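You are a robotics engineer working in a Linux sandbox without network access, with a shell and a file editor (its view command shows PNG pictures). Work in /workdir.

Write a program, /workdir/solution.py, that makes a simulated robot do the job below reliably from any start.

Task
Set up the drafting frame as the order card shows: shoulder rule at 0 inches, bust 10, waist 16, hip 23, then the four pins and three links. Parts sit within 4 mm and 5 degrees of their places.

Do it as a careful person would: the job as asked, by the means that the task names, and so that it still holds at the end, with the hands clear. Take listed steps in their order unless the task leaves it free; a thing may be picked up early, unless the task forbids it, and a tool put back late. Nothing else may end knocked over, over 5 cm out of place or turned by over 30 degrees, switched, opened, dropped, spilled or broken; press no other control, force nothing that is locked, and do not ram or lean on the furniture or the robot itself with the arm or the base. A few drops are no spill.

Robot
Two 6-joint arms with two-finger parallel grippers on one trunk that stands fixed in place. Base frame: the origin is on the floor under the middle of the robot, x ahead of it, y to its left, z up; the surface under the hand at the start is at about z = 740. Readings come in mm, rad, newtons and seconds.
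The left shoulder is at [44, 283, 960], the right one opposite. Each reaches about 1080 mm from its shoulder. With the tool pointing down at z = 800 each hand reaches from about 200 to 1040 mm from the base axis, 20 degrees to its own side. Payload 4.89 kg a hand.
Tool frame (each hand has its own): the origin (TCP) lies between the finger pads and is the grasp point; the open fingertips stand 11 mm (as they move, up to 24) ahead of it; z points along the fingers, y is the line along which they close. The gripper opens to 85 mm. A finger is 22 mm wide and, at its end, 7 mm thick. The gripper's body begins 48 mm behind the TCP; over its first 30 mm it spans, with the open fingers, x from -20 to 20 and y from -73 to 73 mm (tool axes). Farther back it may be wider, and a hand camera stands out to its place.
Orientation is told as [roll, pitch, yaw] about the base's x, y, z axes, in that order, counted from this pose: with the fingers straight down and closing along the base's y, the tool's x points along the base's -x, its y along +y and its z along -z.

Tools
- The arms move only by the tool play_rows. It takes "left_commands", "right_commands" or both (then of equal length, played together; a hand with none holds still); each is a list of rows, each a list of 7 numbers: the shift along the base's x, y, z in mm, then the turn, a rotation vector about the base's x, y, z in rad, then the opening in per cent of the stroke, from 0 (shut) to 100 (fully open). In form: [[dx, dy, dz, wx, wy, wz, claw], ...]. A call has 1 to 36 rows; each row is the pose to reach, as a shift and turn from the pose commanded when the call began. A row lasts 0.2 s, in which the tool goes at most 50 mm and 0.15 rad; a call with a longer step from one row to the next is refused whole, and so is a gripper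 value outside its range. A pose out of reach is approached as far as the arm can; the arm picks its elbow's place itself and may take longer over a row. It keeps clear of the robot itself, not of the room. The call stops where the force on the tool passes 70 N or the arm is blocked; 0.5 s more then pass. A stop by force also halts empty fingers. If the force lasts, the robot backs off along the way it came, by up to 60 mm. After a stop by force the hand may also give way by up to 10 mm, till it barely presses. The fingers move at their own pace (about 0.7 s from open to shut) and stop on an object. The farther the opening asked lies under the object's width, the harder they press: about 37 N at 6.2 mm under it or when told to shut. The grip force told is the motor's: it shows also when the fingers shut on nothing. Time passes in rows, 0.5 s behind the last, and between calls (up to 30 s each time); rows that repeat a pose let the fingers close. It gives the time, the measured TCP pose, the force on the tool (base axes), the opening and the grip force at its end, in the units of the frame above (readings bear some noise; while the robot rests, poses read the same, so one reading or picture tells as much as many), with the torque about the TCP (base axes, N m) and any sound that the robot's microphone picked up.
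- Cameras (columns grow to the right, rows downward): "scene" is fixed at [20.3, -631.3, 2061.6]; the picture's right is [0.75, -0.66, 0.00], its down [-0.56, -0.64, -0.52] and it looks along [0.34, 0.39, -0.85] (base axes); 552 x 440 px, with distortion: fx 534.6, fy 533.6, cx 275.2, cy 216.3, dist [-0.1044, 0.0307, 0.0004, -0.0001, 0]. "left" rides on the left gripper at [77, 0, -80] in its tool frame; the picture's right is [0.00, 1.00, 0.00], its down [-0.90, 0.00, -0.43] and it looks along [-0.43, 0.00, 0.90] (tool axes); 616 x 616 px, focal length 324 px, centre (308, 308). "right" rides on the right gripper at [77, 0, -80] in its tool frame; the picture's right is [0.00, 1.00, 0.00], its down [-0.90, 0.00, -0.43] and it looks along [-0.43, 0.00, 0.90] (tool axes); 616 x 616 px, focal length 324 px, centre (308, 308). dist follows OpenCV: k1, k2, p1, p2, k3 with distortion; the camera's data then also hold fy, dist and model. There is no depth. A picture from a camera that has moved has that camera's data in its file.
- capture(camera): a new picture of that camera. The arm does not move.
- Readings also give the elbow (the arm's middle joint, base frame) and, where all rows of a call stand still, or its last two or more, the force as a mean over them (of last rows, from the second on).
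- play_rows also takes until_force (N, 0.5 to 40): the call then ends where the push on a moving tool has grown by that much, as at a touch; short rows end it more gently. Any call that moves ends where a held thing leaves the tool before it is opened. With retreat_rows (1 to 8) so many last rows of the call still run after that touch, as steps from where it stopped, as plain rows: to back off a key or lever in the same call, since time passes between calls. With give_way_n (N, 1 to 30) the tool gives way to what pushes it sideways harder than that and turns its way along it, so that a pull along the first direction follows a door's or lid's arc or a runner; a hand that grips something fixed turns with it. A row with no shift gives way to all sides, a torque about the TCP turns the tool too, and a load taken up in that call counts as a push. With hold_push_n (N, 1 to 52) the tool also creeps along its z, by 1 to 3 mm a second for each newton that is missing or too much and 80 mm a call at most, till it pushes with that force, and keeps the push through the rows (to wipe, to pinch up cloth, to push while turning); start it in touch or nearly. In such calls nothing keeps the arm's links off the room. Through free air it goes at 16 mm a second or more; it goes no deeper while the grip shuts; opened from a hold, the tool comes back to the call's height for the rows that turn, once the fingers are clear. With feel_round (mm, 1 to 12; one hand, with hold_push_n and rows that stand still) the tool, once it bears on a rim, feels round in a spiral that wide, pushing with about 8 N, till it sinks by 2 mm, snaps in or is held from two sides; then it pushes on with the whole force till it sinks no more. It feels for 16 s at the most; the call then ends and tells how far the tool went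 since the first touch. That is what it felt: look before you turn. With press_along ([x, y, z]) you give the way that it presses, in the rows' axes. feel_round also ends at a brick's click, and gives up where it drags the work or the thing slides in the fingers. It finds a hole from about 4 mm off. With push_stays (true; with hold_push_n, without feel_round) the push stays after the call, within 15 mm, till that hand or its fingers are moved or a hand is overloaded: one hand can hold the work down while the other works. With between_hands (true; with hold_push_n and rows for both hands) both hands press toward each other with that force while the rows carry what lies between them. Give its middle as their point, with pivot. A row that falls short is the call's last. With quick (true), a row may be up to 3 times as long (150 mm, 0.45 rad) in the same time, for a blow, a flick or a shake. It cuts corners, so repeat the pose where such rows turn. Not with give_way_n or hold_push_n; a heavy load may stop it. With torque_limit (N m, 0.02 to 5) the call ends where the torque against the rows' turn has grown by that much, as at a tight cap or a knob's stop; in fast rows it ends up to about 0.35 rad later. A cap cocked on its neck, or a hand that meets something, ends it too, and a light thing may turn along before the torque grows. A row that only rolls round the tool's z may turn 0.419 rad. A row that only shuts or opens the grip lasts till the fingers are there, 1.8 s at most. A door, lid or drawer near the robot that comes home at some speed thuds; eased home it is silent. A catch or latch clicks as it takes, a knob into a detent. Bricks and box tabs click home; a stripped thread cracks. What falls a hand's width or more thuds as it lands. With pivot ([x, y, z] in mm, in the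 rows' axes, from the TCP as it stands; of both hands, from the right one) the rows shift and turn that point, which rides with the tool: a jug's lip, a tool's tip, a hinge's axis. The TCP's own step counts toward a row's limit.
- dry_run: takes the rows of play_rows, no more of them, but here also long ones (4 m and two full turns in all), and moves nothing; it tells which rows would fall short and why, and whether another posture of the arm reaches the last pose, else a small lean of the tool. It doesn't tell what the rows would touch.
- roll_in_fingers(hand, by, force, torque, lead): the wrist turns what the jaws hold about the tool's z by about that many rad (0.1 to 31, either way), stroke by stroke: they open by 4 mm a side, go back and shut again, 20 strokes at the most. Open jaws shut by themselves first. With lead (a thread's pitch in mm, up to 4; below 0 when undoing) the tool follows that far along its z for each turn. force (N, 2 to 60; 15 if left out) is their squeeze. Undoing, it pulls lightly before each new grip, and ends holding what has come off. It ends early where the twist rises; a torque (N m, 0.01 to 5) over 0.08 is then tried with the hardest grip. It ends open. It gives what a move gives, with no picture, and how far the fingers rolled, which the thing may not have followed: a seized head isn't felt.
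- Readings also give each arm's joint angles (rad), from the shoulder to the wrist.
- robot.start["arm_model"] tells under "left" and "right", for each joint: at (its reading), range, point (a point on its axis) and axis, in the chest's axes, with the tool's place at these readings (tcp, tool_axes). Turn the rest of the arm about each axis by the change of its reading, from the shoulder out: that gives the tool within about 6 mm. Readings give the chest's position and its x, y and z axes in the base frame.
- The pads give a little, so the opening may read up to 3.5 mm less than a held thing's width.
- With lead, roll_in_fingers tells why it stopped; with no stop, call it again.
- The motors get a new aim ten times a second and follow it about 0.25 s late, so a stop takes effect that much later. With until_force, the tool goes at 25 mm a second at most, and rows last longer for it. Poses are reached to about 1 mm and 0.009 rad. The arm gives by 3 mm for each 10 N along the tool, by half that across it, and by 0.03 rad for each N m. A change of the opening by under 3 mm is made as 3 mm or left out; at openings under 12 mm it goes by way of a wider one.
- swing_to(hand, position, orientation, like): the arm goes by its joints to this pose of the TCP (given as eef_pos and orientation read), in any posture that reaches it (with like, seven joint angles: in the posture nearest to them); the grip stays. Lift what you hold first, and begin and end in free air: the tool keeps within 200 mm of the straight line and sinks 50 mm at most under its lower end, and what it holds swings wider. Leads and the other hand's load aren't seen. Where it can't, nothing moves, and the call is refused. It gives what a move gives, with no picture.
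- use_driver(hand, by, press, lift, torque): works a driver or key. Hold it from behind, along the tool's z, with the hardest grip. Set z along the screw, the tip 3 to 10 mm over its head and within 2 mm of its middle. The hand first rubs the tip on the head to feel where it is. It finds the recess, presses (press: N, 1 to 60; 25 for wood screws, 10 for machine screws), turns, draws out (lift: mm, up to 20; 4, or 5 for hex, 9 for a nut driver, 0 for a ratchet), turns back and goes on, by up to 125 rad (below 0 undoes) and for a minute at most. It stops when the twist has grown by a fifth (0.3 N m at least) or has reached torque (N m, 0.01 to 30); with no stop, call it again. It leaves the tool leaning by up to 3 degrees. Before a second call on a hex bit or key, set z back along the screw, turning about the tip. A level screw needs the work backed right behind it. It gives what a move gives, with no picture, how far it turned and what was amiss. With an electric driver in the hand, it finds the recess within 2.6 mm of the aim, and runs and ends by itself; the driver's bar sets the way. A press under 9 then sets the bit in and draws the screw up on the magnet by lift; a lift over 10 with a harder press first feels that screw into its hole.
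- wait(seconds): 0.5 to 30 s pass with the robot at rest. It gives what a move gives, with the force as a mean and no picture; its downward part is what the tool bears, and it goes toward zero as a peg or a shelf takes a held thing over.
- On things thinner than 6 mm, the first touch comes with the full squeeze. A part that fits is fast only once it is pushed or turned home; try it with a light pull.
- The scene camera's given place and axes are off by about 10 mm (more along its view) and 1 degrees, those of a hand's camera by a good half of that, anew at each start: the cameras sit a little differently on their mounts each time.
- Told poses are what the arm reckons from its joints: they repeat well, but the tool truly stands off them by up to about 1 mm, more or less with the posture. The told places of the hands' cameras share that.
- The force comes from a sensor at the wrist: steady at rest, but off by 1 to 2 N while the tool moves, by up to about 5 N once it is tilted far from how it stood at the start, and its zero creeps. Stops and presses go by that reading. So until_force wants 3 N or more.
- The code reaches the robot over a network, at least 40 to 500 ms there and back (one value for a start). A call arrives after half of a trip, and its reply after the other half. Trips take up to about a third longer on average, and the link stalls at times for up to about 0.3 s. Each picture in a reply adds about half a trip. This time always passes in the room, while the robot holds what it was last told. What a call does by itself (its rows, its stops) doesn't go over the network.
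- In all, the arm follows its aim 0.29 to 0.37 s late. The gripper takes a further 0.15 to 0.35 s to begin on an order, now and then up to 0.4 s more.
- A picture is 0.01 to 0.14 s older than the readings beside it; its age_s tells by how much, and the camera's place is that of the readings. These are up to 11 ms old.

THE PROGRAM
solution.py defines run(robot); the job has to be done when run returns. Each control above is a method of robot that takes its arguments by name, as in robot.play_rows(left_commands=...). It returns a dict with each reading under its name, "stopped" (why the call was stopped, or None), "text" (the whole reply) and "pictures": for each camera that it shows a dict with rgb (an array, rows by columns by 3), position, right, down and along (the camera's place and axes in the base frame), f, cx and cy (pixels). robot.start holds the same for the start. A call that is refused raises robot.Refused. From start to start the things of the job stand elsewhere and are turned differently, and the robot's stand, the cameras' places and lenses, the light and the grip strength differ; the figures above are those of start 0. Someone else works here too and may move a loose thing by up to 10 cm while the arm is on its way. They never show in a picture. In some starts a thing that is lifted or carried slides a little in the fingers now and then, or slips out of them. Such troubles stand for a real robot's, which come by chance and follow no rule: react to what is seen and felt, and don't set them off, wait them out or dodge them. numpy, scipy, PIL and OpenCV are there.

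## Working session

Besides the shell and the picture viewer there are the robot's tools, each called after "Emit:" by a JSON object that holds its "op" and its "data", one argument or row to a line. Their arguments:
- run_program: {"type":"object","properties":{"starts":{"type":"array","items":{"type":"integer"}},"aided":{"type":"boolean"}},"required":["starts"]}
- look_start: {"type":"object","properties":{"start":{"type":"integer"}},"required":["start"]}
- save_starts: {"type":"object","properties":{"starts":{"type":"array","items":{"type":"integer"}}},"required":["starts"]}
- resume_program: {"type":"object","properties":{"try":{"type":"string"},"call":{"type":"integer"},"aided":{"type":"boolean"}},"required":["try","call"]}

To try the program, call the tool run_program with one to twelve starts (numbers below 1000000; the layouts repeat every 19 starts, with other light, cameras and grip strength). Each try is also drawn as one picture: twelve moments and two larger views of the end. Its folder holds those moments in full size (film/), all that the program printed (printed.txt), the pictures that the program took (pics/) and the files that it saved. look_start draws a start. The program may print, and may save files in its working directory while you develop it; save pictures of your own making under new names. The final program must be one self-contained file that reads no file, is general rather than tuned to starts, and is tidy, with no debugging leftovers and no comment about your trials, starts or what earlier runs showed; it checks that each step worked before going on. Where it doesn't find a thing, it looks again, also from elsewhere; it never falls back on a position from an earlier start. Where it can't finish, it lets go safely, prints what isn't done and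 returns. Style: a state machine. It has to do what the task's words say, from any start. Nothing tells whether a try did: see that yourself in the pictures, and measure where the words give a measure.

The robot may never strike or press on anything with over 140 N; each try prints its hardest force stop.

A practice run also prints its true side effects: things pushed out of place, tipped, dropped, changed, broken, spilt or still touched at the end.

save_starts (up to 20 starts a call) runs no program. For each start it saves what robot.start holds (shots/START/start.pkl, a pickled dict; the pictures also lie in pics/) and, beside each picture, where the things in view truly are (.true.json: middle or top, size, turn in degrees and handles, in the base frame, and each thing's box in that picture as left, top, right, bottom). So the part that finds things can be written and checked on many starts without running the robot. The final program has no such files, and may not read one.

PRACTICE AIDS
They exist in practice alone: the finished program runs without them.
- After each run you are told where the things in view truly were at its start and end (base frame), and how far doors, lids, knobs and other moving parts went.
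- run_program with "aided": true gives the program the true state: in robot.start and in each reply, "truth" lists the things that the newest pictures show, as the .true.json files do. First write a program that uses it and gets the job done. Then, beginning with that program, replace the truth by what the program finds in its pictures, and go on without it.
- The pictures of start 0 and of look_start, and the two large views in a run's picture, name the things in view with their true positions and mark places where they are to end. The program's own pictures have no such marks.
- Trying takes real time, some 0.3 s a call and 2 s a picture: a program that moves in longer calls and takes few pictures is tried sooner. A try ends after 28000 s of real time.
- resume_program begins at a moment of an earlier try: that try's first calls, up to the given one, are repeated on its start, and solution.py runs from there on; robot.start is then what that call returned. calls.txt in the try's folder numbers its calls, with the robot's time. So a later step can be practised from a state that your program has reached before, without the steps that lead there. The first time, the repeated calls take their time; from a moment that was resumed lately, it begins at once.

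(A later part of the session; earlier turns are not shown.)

View /workdir/tmp/m.png

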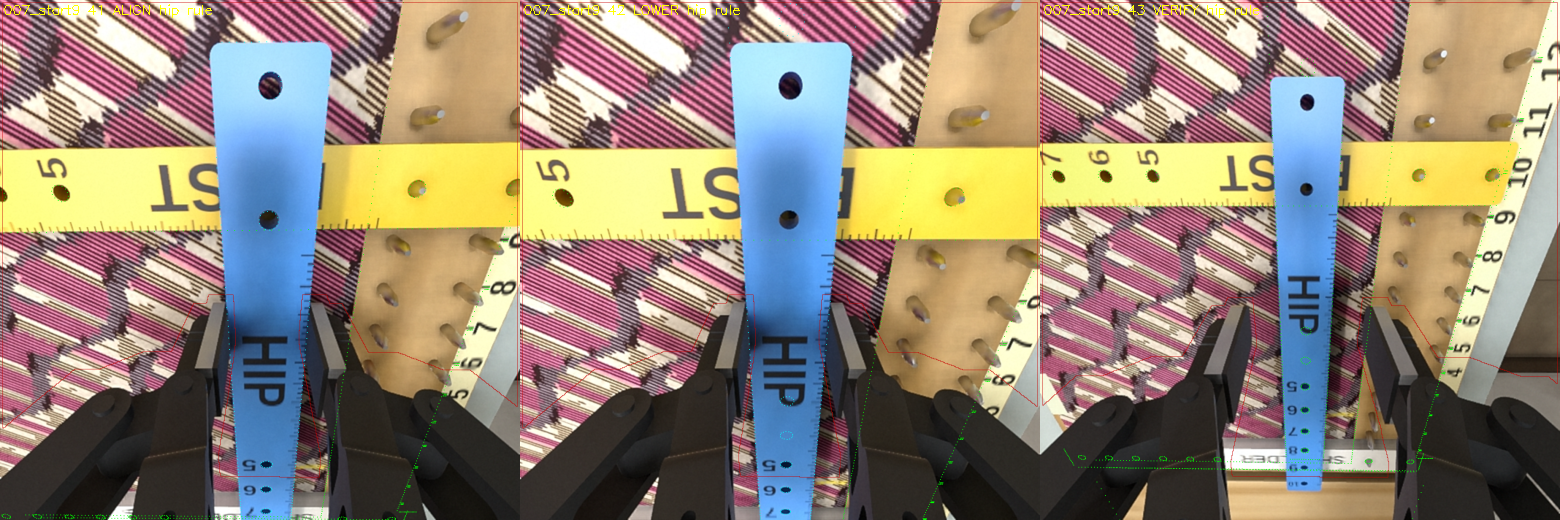

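```bash
cd /workdir && wc -l src/*.py && cat src/a_geometry.py src/b_vision.py
```

```text
  216 src/a_geometry.py
  564 src/b_vision.py
  161 src/c_arm.py
  247 src/d_bench.py
  240 src/e_plan.py
  516 src/f_job.py
 1944 total
"""Set up the drafting frame: four rules on their studs, four pins, three links.

Lengths are in mm and angles in rad.  A pose is a 4 x 4 matrix in the base frame.
The board's own x runs along the rules, away from the robot; its y runs to the left.
"""
import functools
import itertools
from collections import namedtuple
from enum import Enum, auto

import cv2
import numpy as np
from scipy.optimize import least_squares
from scipy.spatial.transform import Rotation

INCH = 25.4
DEGREE = np.pi / 180

# The order card: each rule's inch mark on the board and the hole that takes its pin,
# then the links with the rules that they join and the layer in which they lie.
RULE_INCHES = {"shoulder": 0, "bust": 10, "waist": 16, "hip": 23}
RULE_HOLES = {"shoulder": 7, "bust": 9, "waist": 7, "hip": 10}
LINK_ORDER = (("long", "shoulder", "bust", 0), ("medium", "waist", "hip", 0),
              ("short", "bust", "waist", 1))

NOMINAL_TABLE = 740.0
BOARD_SIZE = (355.0, 665.0, 14.0)
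CLOTH_X, CLOTH_Y = (-95.4, 174.5), (-325.5, 314.6)
SCALE_X, SCALE_Y = (-175.5, -157.4), (-304.8, 304.8)
STUD_X, STUD_HEIGHT = (-146.4, -108.3), 15.0
RULE_SIZE = (327.0, 32.0, 10.0)
RULE_STUD_HOLES = (-153.8, -115.7)
RULE_PIN_HOLES = {n: -103.0 + n * INCH for n in range(5, 11)}
HOLE_RADIUS = 3.2
LINK_WIDTH, LINK_HEIGHT, LINK_OVERHANG = 20.0, 9.0, 14.0
PIN_SHORT, PIN_COLLAR, PIN_LONG, PIN_RADIUS = 14.5, 5.5, 28.5, 8.0
RULE_TRAY_SIZE, LINK_TRAY_SIZE = (350.0, 230.0, 12.0), (310.0, 190.0, 16.0)
CARD_FOOT, CARD_LEAN, CARD_HALF_WIDTH = (195.0, 0.0, -14.0), 25 * DEGREE, 270.0
LINK_TRAY_HOLES = [(x, -68.0) for x in (-120.0, -60.0, 0.0, 60.0)]
PIN_PLACES = {name: RULE_PIN_HOLES[hole] for name, hole in RULE_HOLES.items()}


# ------------------------------------------------------------------ poses

def shift(x=0.0, y=0.0, z=0.0):
    pose = np.eye(4)
    pose[:3, 3] = x, y, z
    return pose


def twist(step):
    """The pose made of a shift and a rotation vector."""
    pose = shift(*step[:3])
    pose[:3, :3] = cv2.Rodrigues(np.array(step[3:], float))[0]
    return pose


def spin(axis, angle):
    return twist([0, 0, 0] + [angle * (axis == name) for name in "xyz"])


def inverse(pose):
    back = np.eye(4)
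    back[:3, :3] = pose[:3, :3].T
    back[:3, 3] = -pose[:3, 3] @ pose[:3, :3]
    return back


def moved(pose, points):
    return np.asarray(points, float) @ pose[:3, :3].T + pose[:3, 3]


def place_of(pose):
    return pose[:3, 3].copy()


def placed_at(pose, point):
    """The same orientation at another place."""
    pose = pose.copy()
    pose[:3, 3] = point
    return pose


def raised(pose, height):
    return shift(z=height) @ pose


def turn_between(first, second):
    return Rotation.from_matrix(second[:3, :3] @ first[:3, :3].T).as_rotvec()


def blend(first, second, share):
    turn = twist([0, 0, 0, *(share * turn_between(first, second))])
    return placed_at(turn @ first, (1 - share) * place_of(first) + share * place_of(second))


def heading(pose):
    return np.arctan2(pose[1, 0], pose[0, 0])


def levelled(pose):
    return shift(*place_of(pose)) @ spin("z", heading(pose))


def wrapped(angle):
    return (angle + np.pi) % (2 * np.pi) - np.pi


def unit(vectors):
    return vectors / np.maximum(np.linalg.norm(vectors, axis=-1, keepdims=True), 1e-9)


def distance(first, second):
    return float(np.linalg.norm(place_of(first) - place_of(second)))


def ramp(value, zero, one):
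    return np.clip((value - zero) / (one - zero), 0, 1)


def station_y(inches):
    return (11.5 - inches) * INCH


Box = namedtuple("Box", "pose half")


def depth_outside(boxes, points, wider=0.0):
    """How far each point lies outside the nearest box (below 0 inside one)."""
    least = np.full(len(points), 1e3)
    for box in boxes:
        local = (points - box.pose[:3, 3]) @ box.pose[:3, :3]
        grown = box.half + wider * (np.abs(box.pose[2, :3]) < 0.7)
        least = np.minimum(least, (np.abs(local) - grown).max(axis=1))
    return least


def hidden_by(boxes, eye, points):
    """Which points cannot be seen from the eye because a box is in between."""
    ends = points - 1.5 * unit(points - eye)
    hidden = np.zeros(len(points), bool)
    for box in boxes:
        back = inverse(box.pose)
        start = moved(back, eye)
        way = moved(back, ends) - start
        way[np.abs(way) < 1e-9] = 1e-9
        low, high = (-box.half - start) / way, (box.half - start) / way
        enter, leave = np.minimum(low, high).max(axis=1), np.maximum(low, high).min(axis=1)
        hidden |= (enter < leave) & (enter < 1) & (leave > 0)
    return hidden


# ------------------------------------------------------------------ the hand

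DOWN = np.diag([-1.0, 1.0, -1.0, 1.0])
CAMERA_MOUNT = shift(76.8, 0, -80.5) @ spin("y", -25.5 * DEGREE) @ spin("z", np.pi / 2)
FULL_GAP = 85.0
PAD_HALF = 11.0


def pointing_down(yaw=0.0, lean=0.0):
    """A tool orientation; with a lean above 0 the fingers point away from the camera."""
    return spin("z", yaw) @ spin("y", -lean) @ DOWN


def fingertip(gap):
    """How far the fingertips stand ahead of the TCP."""
    return float(np.interp(gap, (0, 16, 32, 51, 68, 85), (23.7, 24.0, 23.3, 21.0, 17.0, 10.8)))


def frustum(front, back):
    """The corners of a solid between two rectangles, each (x from, x to, y from, y to, z)."""
    return np.array([[[(x, y, face[4]) for y in face[2:4]] for x in face[:2]]
                     for face in (front, back)], float)


def hand_solids(gap):
    """The hand as convex solids in the tool frame, each with the room that it should keep."""
    tip, pad = fingertip(gap), gap / 2
    elbow_y, elbow_z = np.interp(gap, (0, 32, 85), (61, 67, 68)), np.interp(gap, (0, 32, 85), (-62, -72, -90))
    finger = [
        (frustum((-11, 11, pad, pad + 7, tip), (-11, 11, pad, pad + 7, tip - 38)), 0.8),
        (frustum((-11, 11, pad + 7, pad + 12, tip - 6), (-11, 11, pad + 7, pad + 14, tip - 40)), 1.0),
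        (frustum((-15, 15, pad + 1, pad + 20, tip - 36), (-16, 16, pad + 1, pad + 33, tip - 46)), 3.0),
        (frustum((-19, 19, pad + 1, pad + 33, tip - 46), (-19, 19, 5, elbow_y, elbow_z)), 4.0),
    ]
    body = [
        (frustum((-19, 19, -22, 22, -46), (-19, 19, -42, 42, -85)), 4.0),
        (frustum((-38, 38, -16, 16, -100), (-42, 42, -18, 18, -290)), 5.0),
        (frustum((-16, 16, -38, 38, -100), (-18, 18, -42, 42, -290)), 5.0),
        (frustum((-55, -30, -20, 20, -80), (-55, -30, -20, 20, -120)), 5.0),
        (frustum((62, 92, -18, 18, -82), (62, 100, -18, 18, -114)), 6.0),
    ]
    return finger + [(corners * (1, -1, 1), room) for corners, room in finger] + body


def surface_points(corners, spacing):
    """Points all over the faces of an eight-cornered solid."""
    points, on_face = corners, np.zeros((1, 1, 1), bool)
    for axis in range(3):
        first, last = np.take(points, [0], axis), np.take(points, [1], axis)
        count = int(np.linalg.norm(last - first, axis=-1).max() / spacing) + 2
        share = np.linspace(0, 1, count).reshape([-1 if k == axis else 1 for k in range(4)])
        points = first + share * (last - first)
        on_face = on_face | (share[..., 0] % 1 == 0)
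    return points[on_face]


@functools.lru_cache(maxsize=None)
def hand_points(gap):
    """Points on the hand in the tool frame, and the room that each should keep."""
    groups = [(surface_points(corners, 6.0 if room < 2 else 13.0), room)
              for corners, room in hand_solids(gap)]
    return (np.vstack([points for points, _ in groups]),
            np.concatenate([np.full(len(points), room) for points, room in groups]))


# ------------------------------------------------------------------ colours

def chroma(rgb):
    """Red and blue against green, as log ratios, which light and shade leave alone."""
    logs = np.log(np.asarray(rgb, np.float32) + 6)
    return logs[..., 0] - logs[..., 1], logs[..., 2] - logs[..., 1]


def is_cloth(rgb):
    red, blue = chroma(rgb)
    return ramp(red, 0.25, 0.4) * ramp(blue, -0.05, 0.05) * ramp(red - blue, 0.05, 0.2)


def is_wood(rgb):
    red, blue = chroma(rgb)
    return ramp(red - blue, 0.2, 0.35) * ramp(blue, -0.08, -0.18) * ramp(blue, -1.1, -0.85)


def is_green(rgb):
    red, blue = chroma(rgb)
    return ramp(red, -0.25, -0.45) * ramp(blue, -0.1, -0.25)


def is_blue(rgb):
    red, blue = chroma(rgb)
    return ramp(red, -0.2, -0.35) * ramp(blue, 0.1, 0.25)


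def is_yellow(rgb):
    red, blue = chroma(rgb)
    return ramp(blue, -0.65, -0.95) * ramp(red, -0.15, 0.0) * ramp(red, 0.75, 0.6)


def is_glare(rgb):
    """Bright, and white or pale yellow."""
    red, blue = chroma(rgb)
    return ramp(rgb[..., 1], 170, 200) * ramp(red, 0.16, 0.11) * ramp(red - blue, -0.02, 0.0)


def is_grey(rgb):
    red, blue = chroma(rgb)
    return ramp(np.abs(red) + np.abs(blue), 0.4, 0.25)


def is_white(image):
    """Grey and brighter than the rest of the picture's grey."""
    grey, light = is_grey(image), image.min(axis=-1)
    usual = np.median(light[(grey > 0.5) & (light >= np.median(light))], overwrite_input=True)
    return grey * ramp(light / np.nan_to_num(usual, nan=255.0), 0.5, 1.5)


def is_dark(image):
    """Grey and much darker than the picture as a whole."""
    red = image[..., 0]
    return is_grey(image) * ramp(red / max(np.percentile(red, 70), 1.0), 0.72, 0.52)


def is_tray(image):
    """Anything that is not the bare table."""
    return np.maximum(1 - is_grey(image), is_dark(image))


# An edge test takes the colours just inside and just outside an edge and tells how well they fit.

def brighter_inside(inner, outer):
    return ramp((inner.min(axis=-1) + 10) / (outer.min(axis=-1) + 10), 1.02, 1.15)


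def darker_inside(inner, outer):
    return ramp((outer.max(axis=-1) + 10) / (inner.max(axis=-1) + 10), 1.05, 1.25)


def link_edge(inner, outer):
    return darker_inside(inner, outer) * (0.3 + 0.7 * is_grey(inner))


def slot_edge(inner, outer):
    return is_grey(outer)


def any_edge(inner, outer):
    return np.ones(inner.shape[:-1])


def cloth_edge(inner, outer):
    return is_wood(outer) * (1 - 0.9 * is_wood(inner))


def pin_edge(inner, outer):
    """Brass looks yellow, but nearly black in the hand's shade and white where it glares."""
    shade = ramp((outer.max(axis=-1) + 10) / (inner.max(axis=-1) + 10), 1.3, 2.2) * (inner[..., 0] > inner[..., 2])
    return np.maximum(is_yellow(inner) * (1 - 0.7 * is_yellow(outer)),
                      0.6 * np.maximum(shade, is_glare(inner) * (1 - is_glare(outer))))


def tray_edge(inner, outer):
    return is_grey(outer) * (1 - is_grey(inner))


def edge_of(colour):
    return lambda inner, outer: colour(inner) * (1 - 0.8 * colour(outer))


# ------------------------------------------------------------------ pictures

class View:
    """A picture with its camera's pose and a mask of the hand that carries the camera."""

    def __init__(self, picture, gap=None):
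        self.image = cv2.GaussianBlur(picture["rgb"].astype(np.float32), (0, 0), 0.7)
        axes = np.column_stack([picture["right"], picture["down"], picture["along"]])
        self.told = shift(*picture["position"])
        self.told[:3, :3] = Rotation.from_matrix(axes).as_matrix()
        self.focal = picture["f"]
        self.centre = np.array([picture["cx"], picture["cy"]]) - 0.5
        self.gap = gap
        self.remount(np.eye(4), margin=40)

    def remount(self, correction, margin=4):
        """Correct the told camera pose, and mask the hand with a margin in pixels."""
        self.pose = self.told @ correction
        self.eye = place_of(self.pose)
        self.tool = self.told @ inverse(CAMERA_MOUNT)
        hand = np.zeros(self.image.shape[:2], np.uint8)
        for corners, _ in hand_solids(self.gap) if self.gap is not None else ():
            pixels, depth = self.project(moved(self.tool, corners.reshape(-1, 3)))
            if depth.min() > 8:
                cv2.fillConvexPoly(hand, cv2.convexHull(pixels.round().astype(np.int32)), 1)
        self.open = 1 - cv2.dilate(hand, np.ones((2 * margin + 1,) * 2, np.uint8))
        self.open[:3] = self.open[-3:] = self.open[:, :3] = self.open[:, -3:] = 0

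    def project(self, points):
        """The pixels of points, and their depths."""
        local = (points - self.eye) @ self.pose[:3, :3]
        depth = local[..., 2]
        pixels = local[..., :2] / np.maximum(depth, 1.0)[..., None] * self.focal + self.centre
        return np.clip(pixels, -2e4, 2e4), depth

    def on_level(self, pixels, height, pose=None):
        """Where the rays through pixels meet a level plane."""
        pose = self.pose if pose is None else pose
        flat = (np.asarray(pixels, float) - self.centre) / self.focal
        rays = np.concatenate([flat, np.ones_like(flat[..., :1])], axis=-1) @ pose[:3, :3].T
        return pose[:3, 3] + rays * ((height - pose[2, 3]) / rays[..., 2])[..., None]

    def sees(self, points):
        pixels, depth = self.project(points)
        return (depth > 10) & (sampled(self.open, pixels[None], cv2.INTER_NEAREST)[0] > 0)


def sampled(image, pixels, how=cv2.INTER_LINEAR):
    return cv2.remap(image, pixels.astype(np.float32), None, how)


class Chart:
    """A level rectangle of the table, on which pictures are laid flat; rows run along x."""

    def __init__(self, centre, half, step):
        self.step = step
        self.corner = np.asarray(centre, float) - (half[0], half[1], 0)
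        rows, columns = np.meshgrid(np.arange(int(2 * half[0] / step)),
                                    np.arange(int(2 * half[1] / step)), indexing="ij")
        self.points = self.point(rows, columns)

    def point(self, row, column):
        return self.corner + self.step * np.stack([row, column, 0 * row], axis=-1)

    def lay(self, view, image):
        pixels, depth = view.project(self.points)
        seen = (sampled(view.open, pixels, cv2.INTER_NEAREST) > 0) & (depth > 10)
        return sampled(image, pixels), seen

    def merge(self, views, colour):
        """The mean of a colour test over the views, and where any of them looked."""
        total = count = 0.0
        for view in views:
            value, seen = self.lay(view, colour(view.image).astype(np.float32))
            total, count = total + value * seen, count + seen
        return (total / np.maximum(count, 1)).astype(np.float32), (count > 0).astype(np.float32)


def find_rectangles(chart, value, seen, size, angles, count=1, band=9.0, coverage=0.8):
    """Places where a rectangle of this size stands out in a chart: (score, pose), best first."""
    length, width, rim = (max(1, int(round(mm / chart.step))) for mm in (size[0], size[1], band))
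    layers = np.dstack([value * seen, seen])
    side = int(np.hypot(*value.shape)) + 1
    middle = (np.array(value.shape[::-1]) - 1) / 2
    found = []
    for angle in angles:
        cos, sin = np.cos(angle), np.sin(angle)
< truncated lines 416-499 >
...  for scale in (6 * step, 2 * step, 0.5 * step):
            unknowns = least_squares(mismatch, unknowns, loss="cauchy", f_scale=scale, args=(pairs,),
                                     x_scale=[1, 1, 1, 0.005, 0.005, 0.005, 1]).x
        for view in views:
            view.remount(twist(unknowns[:6]))
    error = np.median(np.hypot(*mismatch(unknowns, pairs).reshape(-1, 2).T))
    return twist(unknowns[:6]), unknowns[6], error


# ------------------------------------------------------------------ shapes and their outlines

Edge = namedtuple("Edge", "name points tangents outward test")
ENDS = ("near end", "far end")


def flat_edge(name, points, outward, height, test):
    """An edge in a plane of constant z, from its points and outward directions in that plane."""
    points, outward = np.asarray(points, float), np.asarray(outward, float)
    outward = np.column_stack([np.broadcast_to(outward, points.shape), np.zeros(len(points))])
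    return Edge(name, np.column_stack([points, np.full(len(points), height)]),
                np.cross([0, 0, 1], outward), outward, test)


def line_edge(name, start, end, outward, height, test, spacing=3.0):
    count = max(int(np.hypot(end[0] - start[0], end[1] - start[1]) / spacing), 2)
    return flat_edge(name, np.linspace(start, end, count), outward, height, test)


def hole_edge(name, x, y, height, test, stretch=0.0):
    angles = (np.arange(14) + 0.25) * 2 * np.pi / 14
    outward = np.column_stack([np.cos(angles), np.sin(angles)])
    points = (x, y) + HOLE_RADIUS * outward + np.sign(outward) * (stretch, 0)
    return flat_edge(name, points, outward, height, test)


class Slab:
    """A flat part, its origin in its middle, with marks such as holes on its top."""

    def __init__(self, size, colour, test, marks, corner=3.5, use_foot=True):
        self.half = np.array(size) / 2
        self.colour, self.marks, self.use_foot = colour, marks, use_foot
        x, y, z = self.half
        self.rims = []
        for way in (-1, 1):
            self.rims += [
                line_edge("side", (corner - x, way * y), (x - corner, way * y), (0, way), z, test),
                line_edge(ENDS[way > 0], (way * x, corner - y), (way * x, y - corner), (way, 0), z, test, y / 9)]

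    def edges(self, view, pose):
        """The edges that the view shows: the foot of a rim where its wall faces the camera."""
        eye = moved(inverse(pose), view.eye)
        shown = list(self.marks)
        for rim in self.rims:
            facing = unit(eye - rim.points[0]) @ rim.outward[0]
            if facing < 0.02:
                shown.append(rim)
            elif self.use_foot:
                shown.append(rim._replace(points=rim.points * (1, 1, -1)))
        return shown

    def evidence(self, found):
        """How well a fit is borne out: by the sides, and by the ends and holes in view."""
        shares = [found.support(name) for name in ("side", "hole", *ENDS) if found.seen(name) > 5]
        return (min(shares) + np.mean(shares)) / 2 if len(shares) > 1 else 0.0

    def boxes(self, pose):
        return [Box(pose, self.half)]


class BoardShape:
    """The drafting board, its origin in the middle of its top: the scale strip and the cloth."""

    def __init__(self, ticks):
        (near, far), (right, left) = SCALE_X, SCALE_Y
        self.marks = [line_edge("scale", (far, right + 2), (far, left - 2), (1, 0), 0, brighter_inside),
                      line_edge("cloth", (CLOTH_X[0], CLOTH_Y[0]), (CLOTH_X[0], CLOTH_Y[1]), (-1, 0), 0, cloth_edge)]
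        for way, scale_y, cloth_y in zip((-1, 1), SCALE_Y, CLOTH_Y):
            self.marks += [
                line_edge("end", (near + 2, scale_y), (far - 2, scale_y), (0, way), 0, brighter_inside, 1.0),
                line_edge("cloth", (CLOTH_X[0], cloth_y), (CLOTH_X[1] - 15, cloth_y), (0, way), 0, cloth_edge)]
            if ticks:
                points = [(far - back, station_y(inch) + 0.7 * way)
                          for inch in range(24) for back in (0.9, 1.5, 2.1, 2.7)]
                self.marks.append(flat_edge("ticks", points, (0, way), 0, darker_inside))

    def edges(self, view, pose):
        return self.marks

    def boxes(self, pose):
        """The board itself and its rows of studs."""
        studs = np.array([(STUD_X[1] - STUD_X[0]) / 2 + 3, station_y(0) + 3, STUD_HEIGHT / 2])
        return [Box(raised(pose, -BOARD_SIZE[2] / 2), np.array(BOARD_SIZE) / 2),
                Box(pose @ shift(np.mean(STUD_X), 0, STUD_HEIGHT / 2), studs)]


class PinShape:
    """A pin, its origin in the middle of its collar and its z along its long end."""

    half = np.array([PIN_RADIUS, PIN_RADIUS, PIN_LONG])
    colour = staticmethod(is_yellow)

    def __init__(self):
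        angles = np.arange(36) * np.pi / 18
        self.around = np.column_stack([np.cos(angles), np.sin(angles)])
        profiles = (((-PIN_SHORT, 1.5), (2 - PIN_SHORT, 3), (-PIN_COLLAR, 3)),
                    ((-PIN_COLLAR, PIN_RADIUS), (PIN_COLLAR, PIN_RADIUS)),
                    ((PIN_COLLAR, 3), (PIN_LONG - 4.5, 3), (PIN_LONG, 1)))
        self.solids = [np.array([(*(radius * way), z) for z, radius in profile for way in self.around])
                       for profile in profiles]

    def hulls(self, view, pose):
        """For each of its three pieces, the corners of the outline: (points, pixels)."""
        hulls = []
        for points in self.solids:
            pixels = view.project(moved(pose, points))[0].astype(np.float32)
            order = cv2.convexHull(pixels, returnPoints=False).ravel()
            hulls.append((points[order], pixels[order]))
        return hulls

    def edges(self, view, pose):
        """Its outline, and within that the collar's rim and the shaft on the camera's side."""
        if view.project(place_of(pose))[1] < PIN_LONG + 10:
            return []
        hulls = self.hulls(view, pose)
        eye = moved(inverse(pose), view.eye)
        front = 2 if eye[2] > 0 else 0

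        def beside(points, pieces):
            return np.array([all(cv2.pointPolygonTest(hulls[n][1], (float(u), float(v)), True) < -1.5 for n in pieces)
                             for u, v in view.project(moved(pose, points))[0]], bool)

        shown = []
        for piece, (corners, pixels) in enumerate(hulls):
            spans = np.roll(corners, -1, axis=0) - corners
            lengths = np.linalg.norm(np.roll(pixels, -1, axis=0) - pixels, axis=1)
            along = np.interp(np.arange(0.5, lengths.sum(), 2.0), np.r_[0, lengths.cumsum()],
                              np.arange(len(corners) + 1))
            index = np.minimum(along.astype(int), len(corners) - 1)
            points = corners[index] + spans[index] * (along - index)[:, None]
            outward = unit(np.cross(spans[index], points - eye))
            outward *= np.sign(np.sum(outward * (points - corners.mean(axis=0)), axis=1))[:, None]
            free = beside(points, {0, 1, 2} - {piece})
            tip = (piece != 1) & (np.hypot(points[:, 0], points[:, 1]) < 2.8)
            for name, chosen, test in (("collar" if piece == 1 else "shaft", free & ~tip, pin_edge),
                                       ("tip", free & tip, pin_edge),
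                                       ("inner", ~free & (piece == front), any_edge)):
                shown.append(Edge(name, points[chosen], unit(spans[index])[chosen], outward[chosen], test))
        rim = flat_edge("inner", PIN_RADIUS * self.around, self.around, np.sign(eye[2]) * PIN_COLLAR, any_edge)
        chosen = (np.sum(unit(eye - rim.points) * rim.outward, axis=1) > 0.25) & beside(rim.points, [front])
        return shown + [Edge("inner", rim.points[chosen], rim.tangents[chosen], rim.outward[chosen], any_edge)]

    def evidence(self, found):
        shares = [found.support(name) for name in ("collar", "shaft", "tip", "inner") if found.seen(name) > 3]
        return np.mean(shares) if len(shares) > 1 else 0.0

    def boxes(self, pose):
        return [Box(pose, np.array([PIN_RADIUS, PIN_RADIUS, PIN_COLLAR])),
                Box(pose @ shift(z=(PIN_LONG - PIN_SHORT) / 2), np.array([3, 3, (PIN_LONG + PIN_SHORT) / 2]))]


def rule_shape(colour):
    holes = [hole_edge("hole", x, 0, RULE_SIZE[2] / 2, darker_inside)
             for x in (*RULE_STUD_HOLES, *RULE_PIN_HOLES.values())]
    test = brighter_inside if colour is is_white else edge_of(colour)
    return Slab(RULE_SIZE, colour, test, holes, use_foot=False)


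def link_shape(span):
    slots = [hole_edge(end, way * span / 2, 0, LINK_HEIGHT / 2, slot_edge, stretch=3.0)
             for way, end in zip((-1, 1), ENDS)]
    return Slab((span + 2 * LINK_OVERHANG, LINK_WIDTH, LINK_HEIGHT), is_dark, link_edge, slots, corner=5.0)


def tray_shape(size, holes=()):
    marks = [hole_edge("hole", x, y, size[2] / 2, darker_inside) for x, y in holes]
    return Slab(size, is_tray, tray_edge, marks)


RULE_COLOURS = {"shoulder": is_white, "bust": is_yellow, "waist": is_green, "hip": is_blue}
PIN = PinShape()
ROUGH_BOARD, BOARD = BoardShape(ticks=False), BoardShape(ticks=True)
RULE_TRAY, LINK_TRAY = tray_shape(RULE_TRAY_SIZE), tray_shape(LINK_TRAY_SIZE, LINK_TRAY_HOLES)


# ------------------------------------------------------------------ fitting shapes to pictures

Traces = namedtuple("Traces", "names points normals targets found scale")


def trace_edges(shape, pose, view, reach, blockers):
    """Look across each visible edge point, up to reach mm, for the edge in the picture."""
    edges = [edge for edge in shape.edges(view, pose) if len(edge.points)]
    if not edges:
        return None
    owner = np.concatenate([np.full(len(edge.points), n) for n, edge in enumerate(edges)])
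    points = moved(pose, np.vstack([edge.points for edge in edges]))
    visible = view.sees(points) & ~hidden_by(blockers, view.eye, points)
    if visible.sum() < 4:
        return None
    owner, points = owner[visible], points[visible]
    pixels, depth = view.project(points)
    along, out = (view.project(points + 0.2 * np.vstack(ways)[visible] @ pose[:3, :3].T)[0] - pixels
                  for ways in ([edge.tangents for edge in edges], [edge.outward for edge in edges]))
    normals = unit(along[:, ::-1] * (1, -1))
    normals *= np.where(np.sum(normals * out, axis=1) < 0, -1, 1)[:, None]
    scale = view.focal / depth
    limit = np.clip(reach * scale, 2.0, 45.0)[:, None]
    steps = np.arange(-2 * int(limit.max()) - 7, 2 * int(limit.max()) + 8) / 2
    colours = sampled(view.image, pixels[:, None] + steps[None, :, None] * normals[:, None])
    change = np.linalg.norm(colours[:, 6:-2] - colours[:, 2:-6], axis=-1)
    inner, outer, steps = colours[:, :-8], colours[:, 8:], steps[4:-4]
    fitting = np.zeros(change.shape)
    for number in np.unique(owner):
        fitting[owner == number] = edges[number].test(inner[owner == number], outer[owner == number])
    contrast = change / (np.linalg.norm(inner + outer, axis=-1) / 2 + 40)
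    peak = np.zeros(change.shape, bool)
    peak[:, 1:-1] = (change[:, 1:-1] >= change[:, :-2]) & (change[:, 1:-1] > change[:, 2:])
    usable = peak & (contrast > 0.05) & (fitting > 0.1) & (np.abs(steps) <= limit)
    merit = usable * np.sqrt(contrast) * fitting * np.exp(-0.7 * (steps / limit) ** 2)
    best, each = np.clip(merit.argmax(axis=1), 1, len(steps) - 2), np.arange(len(points))
    before, top, after = (change[each, best + k] for k in (-1, 0, 1))
    offset = steps[best] + np.clip(0.25 * (before - after) / np.minimum(before - 2 * top + after, -1e-6), -1, 1)
    names = np.array([edge.name for edge in edges])[owner]
    return Traces(names, moved(inverse(pose), points), normals, pixels + offset[:, None] * normals,
                  merit.max(axis=1) > 0, scale)


def edge_errors(traces, pose, view):
    pixels, depth = view.project(moved(pose, traces.points))
    return np.sum(traces.normals * (pixels - traces.targets), axis=1), pixels, depth


class Fit:
    """A fitted pose, with the edge points in each view that bear it out."""

    def __init__(self, pose, names, hits, view_numbers):
        self.pose, self.names, self.hits, self.view_numbers = pose, names, hits, view_numbers

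    def pick(self, name, view):
        return (((self.names == name) if name else True)
                & ((self.view_numbers == view) if view is not None else np.ones(len(self.hits), bool)))

    def seen(self, name=None, view=None):
        return int(self.pick(name, view).sum())

    def support(self, name=None, view=None):
        return float(self.hits[self.pick(name, view)].sum() / max(self.seen(name, view), 1))

    def merit(self):
        return int(self.hits.sum() - (~self.hits).sum())


def fit(shape, views, guess, spread, reach, blockers=(), pivot=None, start=None):
    """Fit a shape's edges to the views.

    spread: how far off the guess may be, along and about the axes of the pivot frame.
    reach: how far off the edges may lie at first.  start: a pose to begin from, if not the guess.
    """
    pivot = guess if pivot is None else pivot
    within = inverse(pivot) @ guess
    away = np.eye(4) if start is None else inverse(pivot) @ start @ inverse(within)
    step = np.r_[place_of(away), turn_between(np.eye(4), away)]
    stiffness = 1 / np.square(spread)
    pose = pivot @ twist(step) @ within
    reaches = [reach * 0.55 ** k for k in range(8) if reach * 0.55 ** k > 1.0] + [1.0, 1.0]
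    for reach in reaches:
        traced = [(number, view, traces) for number, view in enumerate(views)
                  for traces in [trace_edges(shape, pose, view, reach, blockers)] if traces]
        for share in (1.5, 0.9, 0.6):
            normal, gradient = np.diag(stiffness), stiffness * step
            for _, view, traces in traced:
                error, pixels, depth = edge_errors(traces, pose, view)
                cut = share * np.maximum(reach * traces.scale, 2.5)
                weight = traces.found * np.clip(1 - (error / cut) ** 2, 0, 1) ** 2
                inward = -np.sum(traces.normals * (pixels - view.centre), axis=1)
                pull = np.column_stack([view.focal * traces.normals, inward]) / depth[:, None]
                pull = pull @ view.pose[:3, :3].T @ pivot[:3, :3]
                lever = moved(inverse(pivot) @ pose, traces.points) - step[:3]
                rows = np.hstack([pull, np.cross(lever, pull)])
                normal = normal + rows.T @ (rows * weight[:, None])
                gradient = gradient + rows.T @ (weight * error)
            step = step - np.linalg.solve(normal, gradient)
            pose = pivot @ twist(step) @ within
    names, hits, numbers = [np.array([], str)], [np.array([], bool)], [np.array([], int)]
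    for number, view, traces in traced:
        names.append(traces.names)
        hits.append(traces.found & (np.abs(edge_errors(traces, pose, view)[0]) < np.maximum(0.6 * traces.scale, 1.1)))
        numbers.append(np.full(len(traces.names), number))
    return Fit(pose, np.concatenate(names), np.concatenate(hits), np.concatenate(numbers))
```

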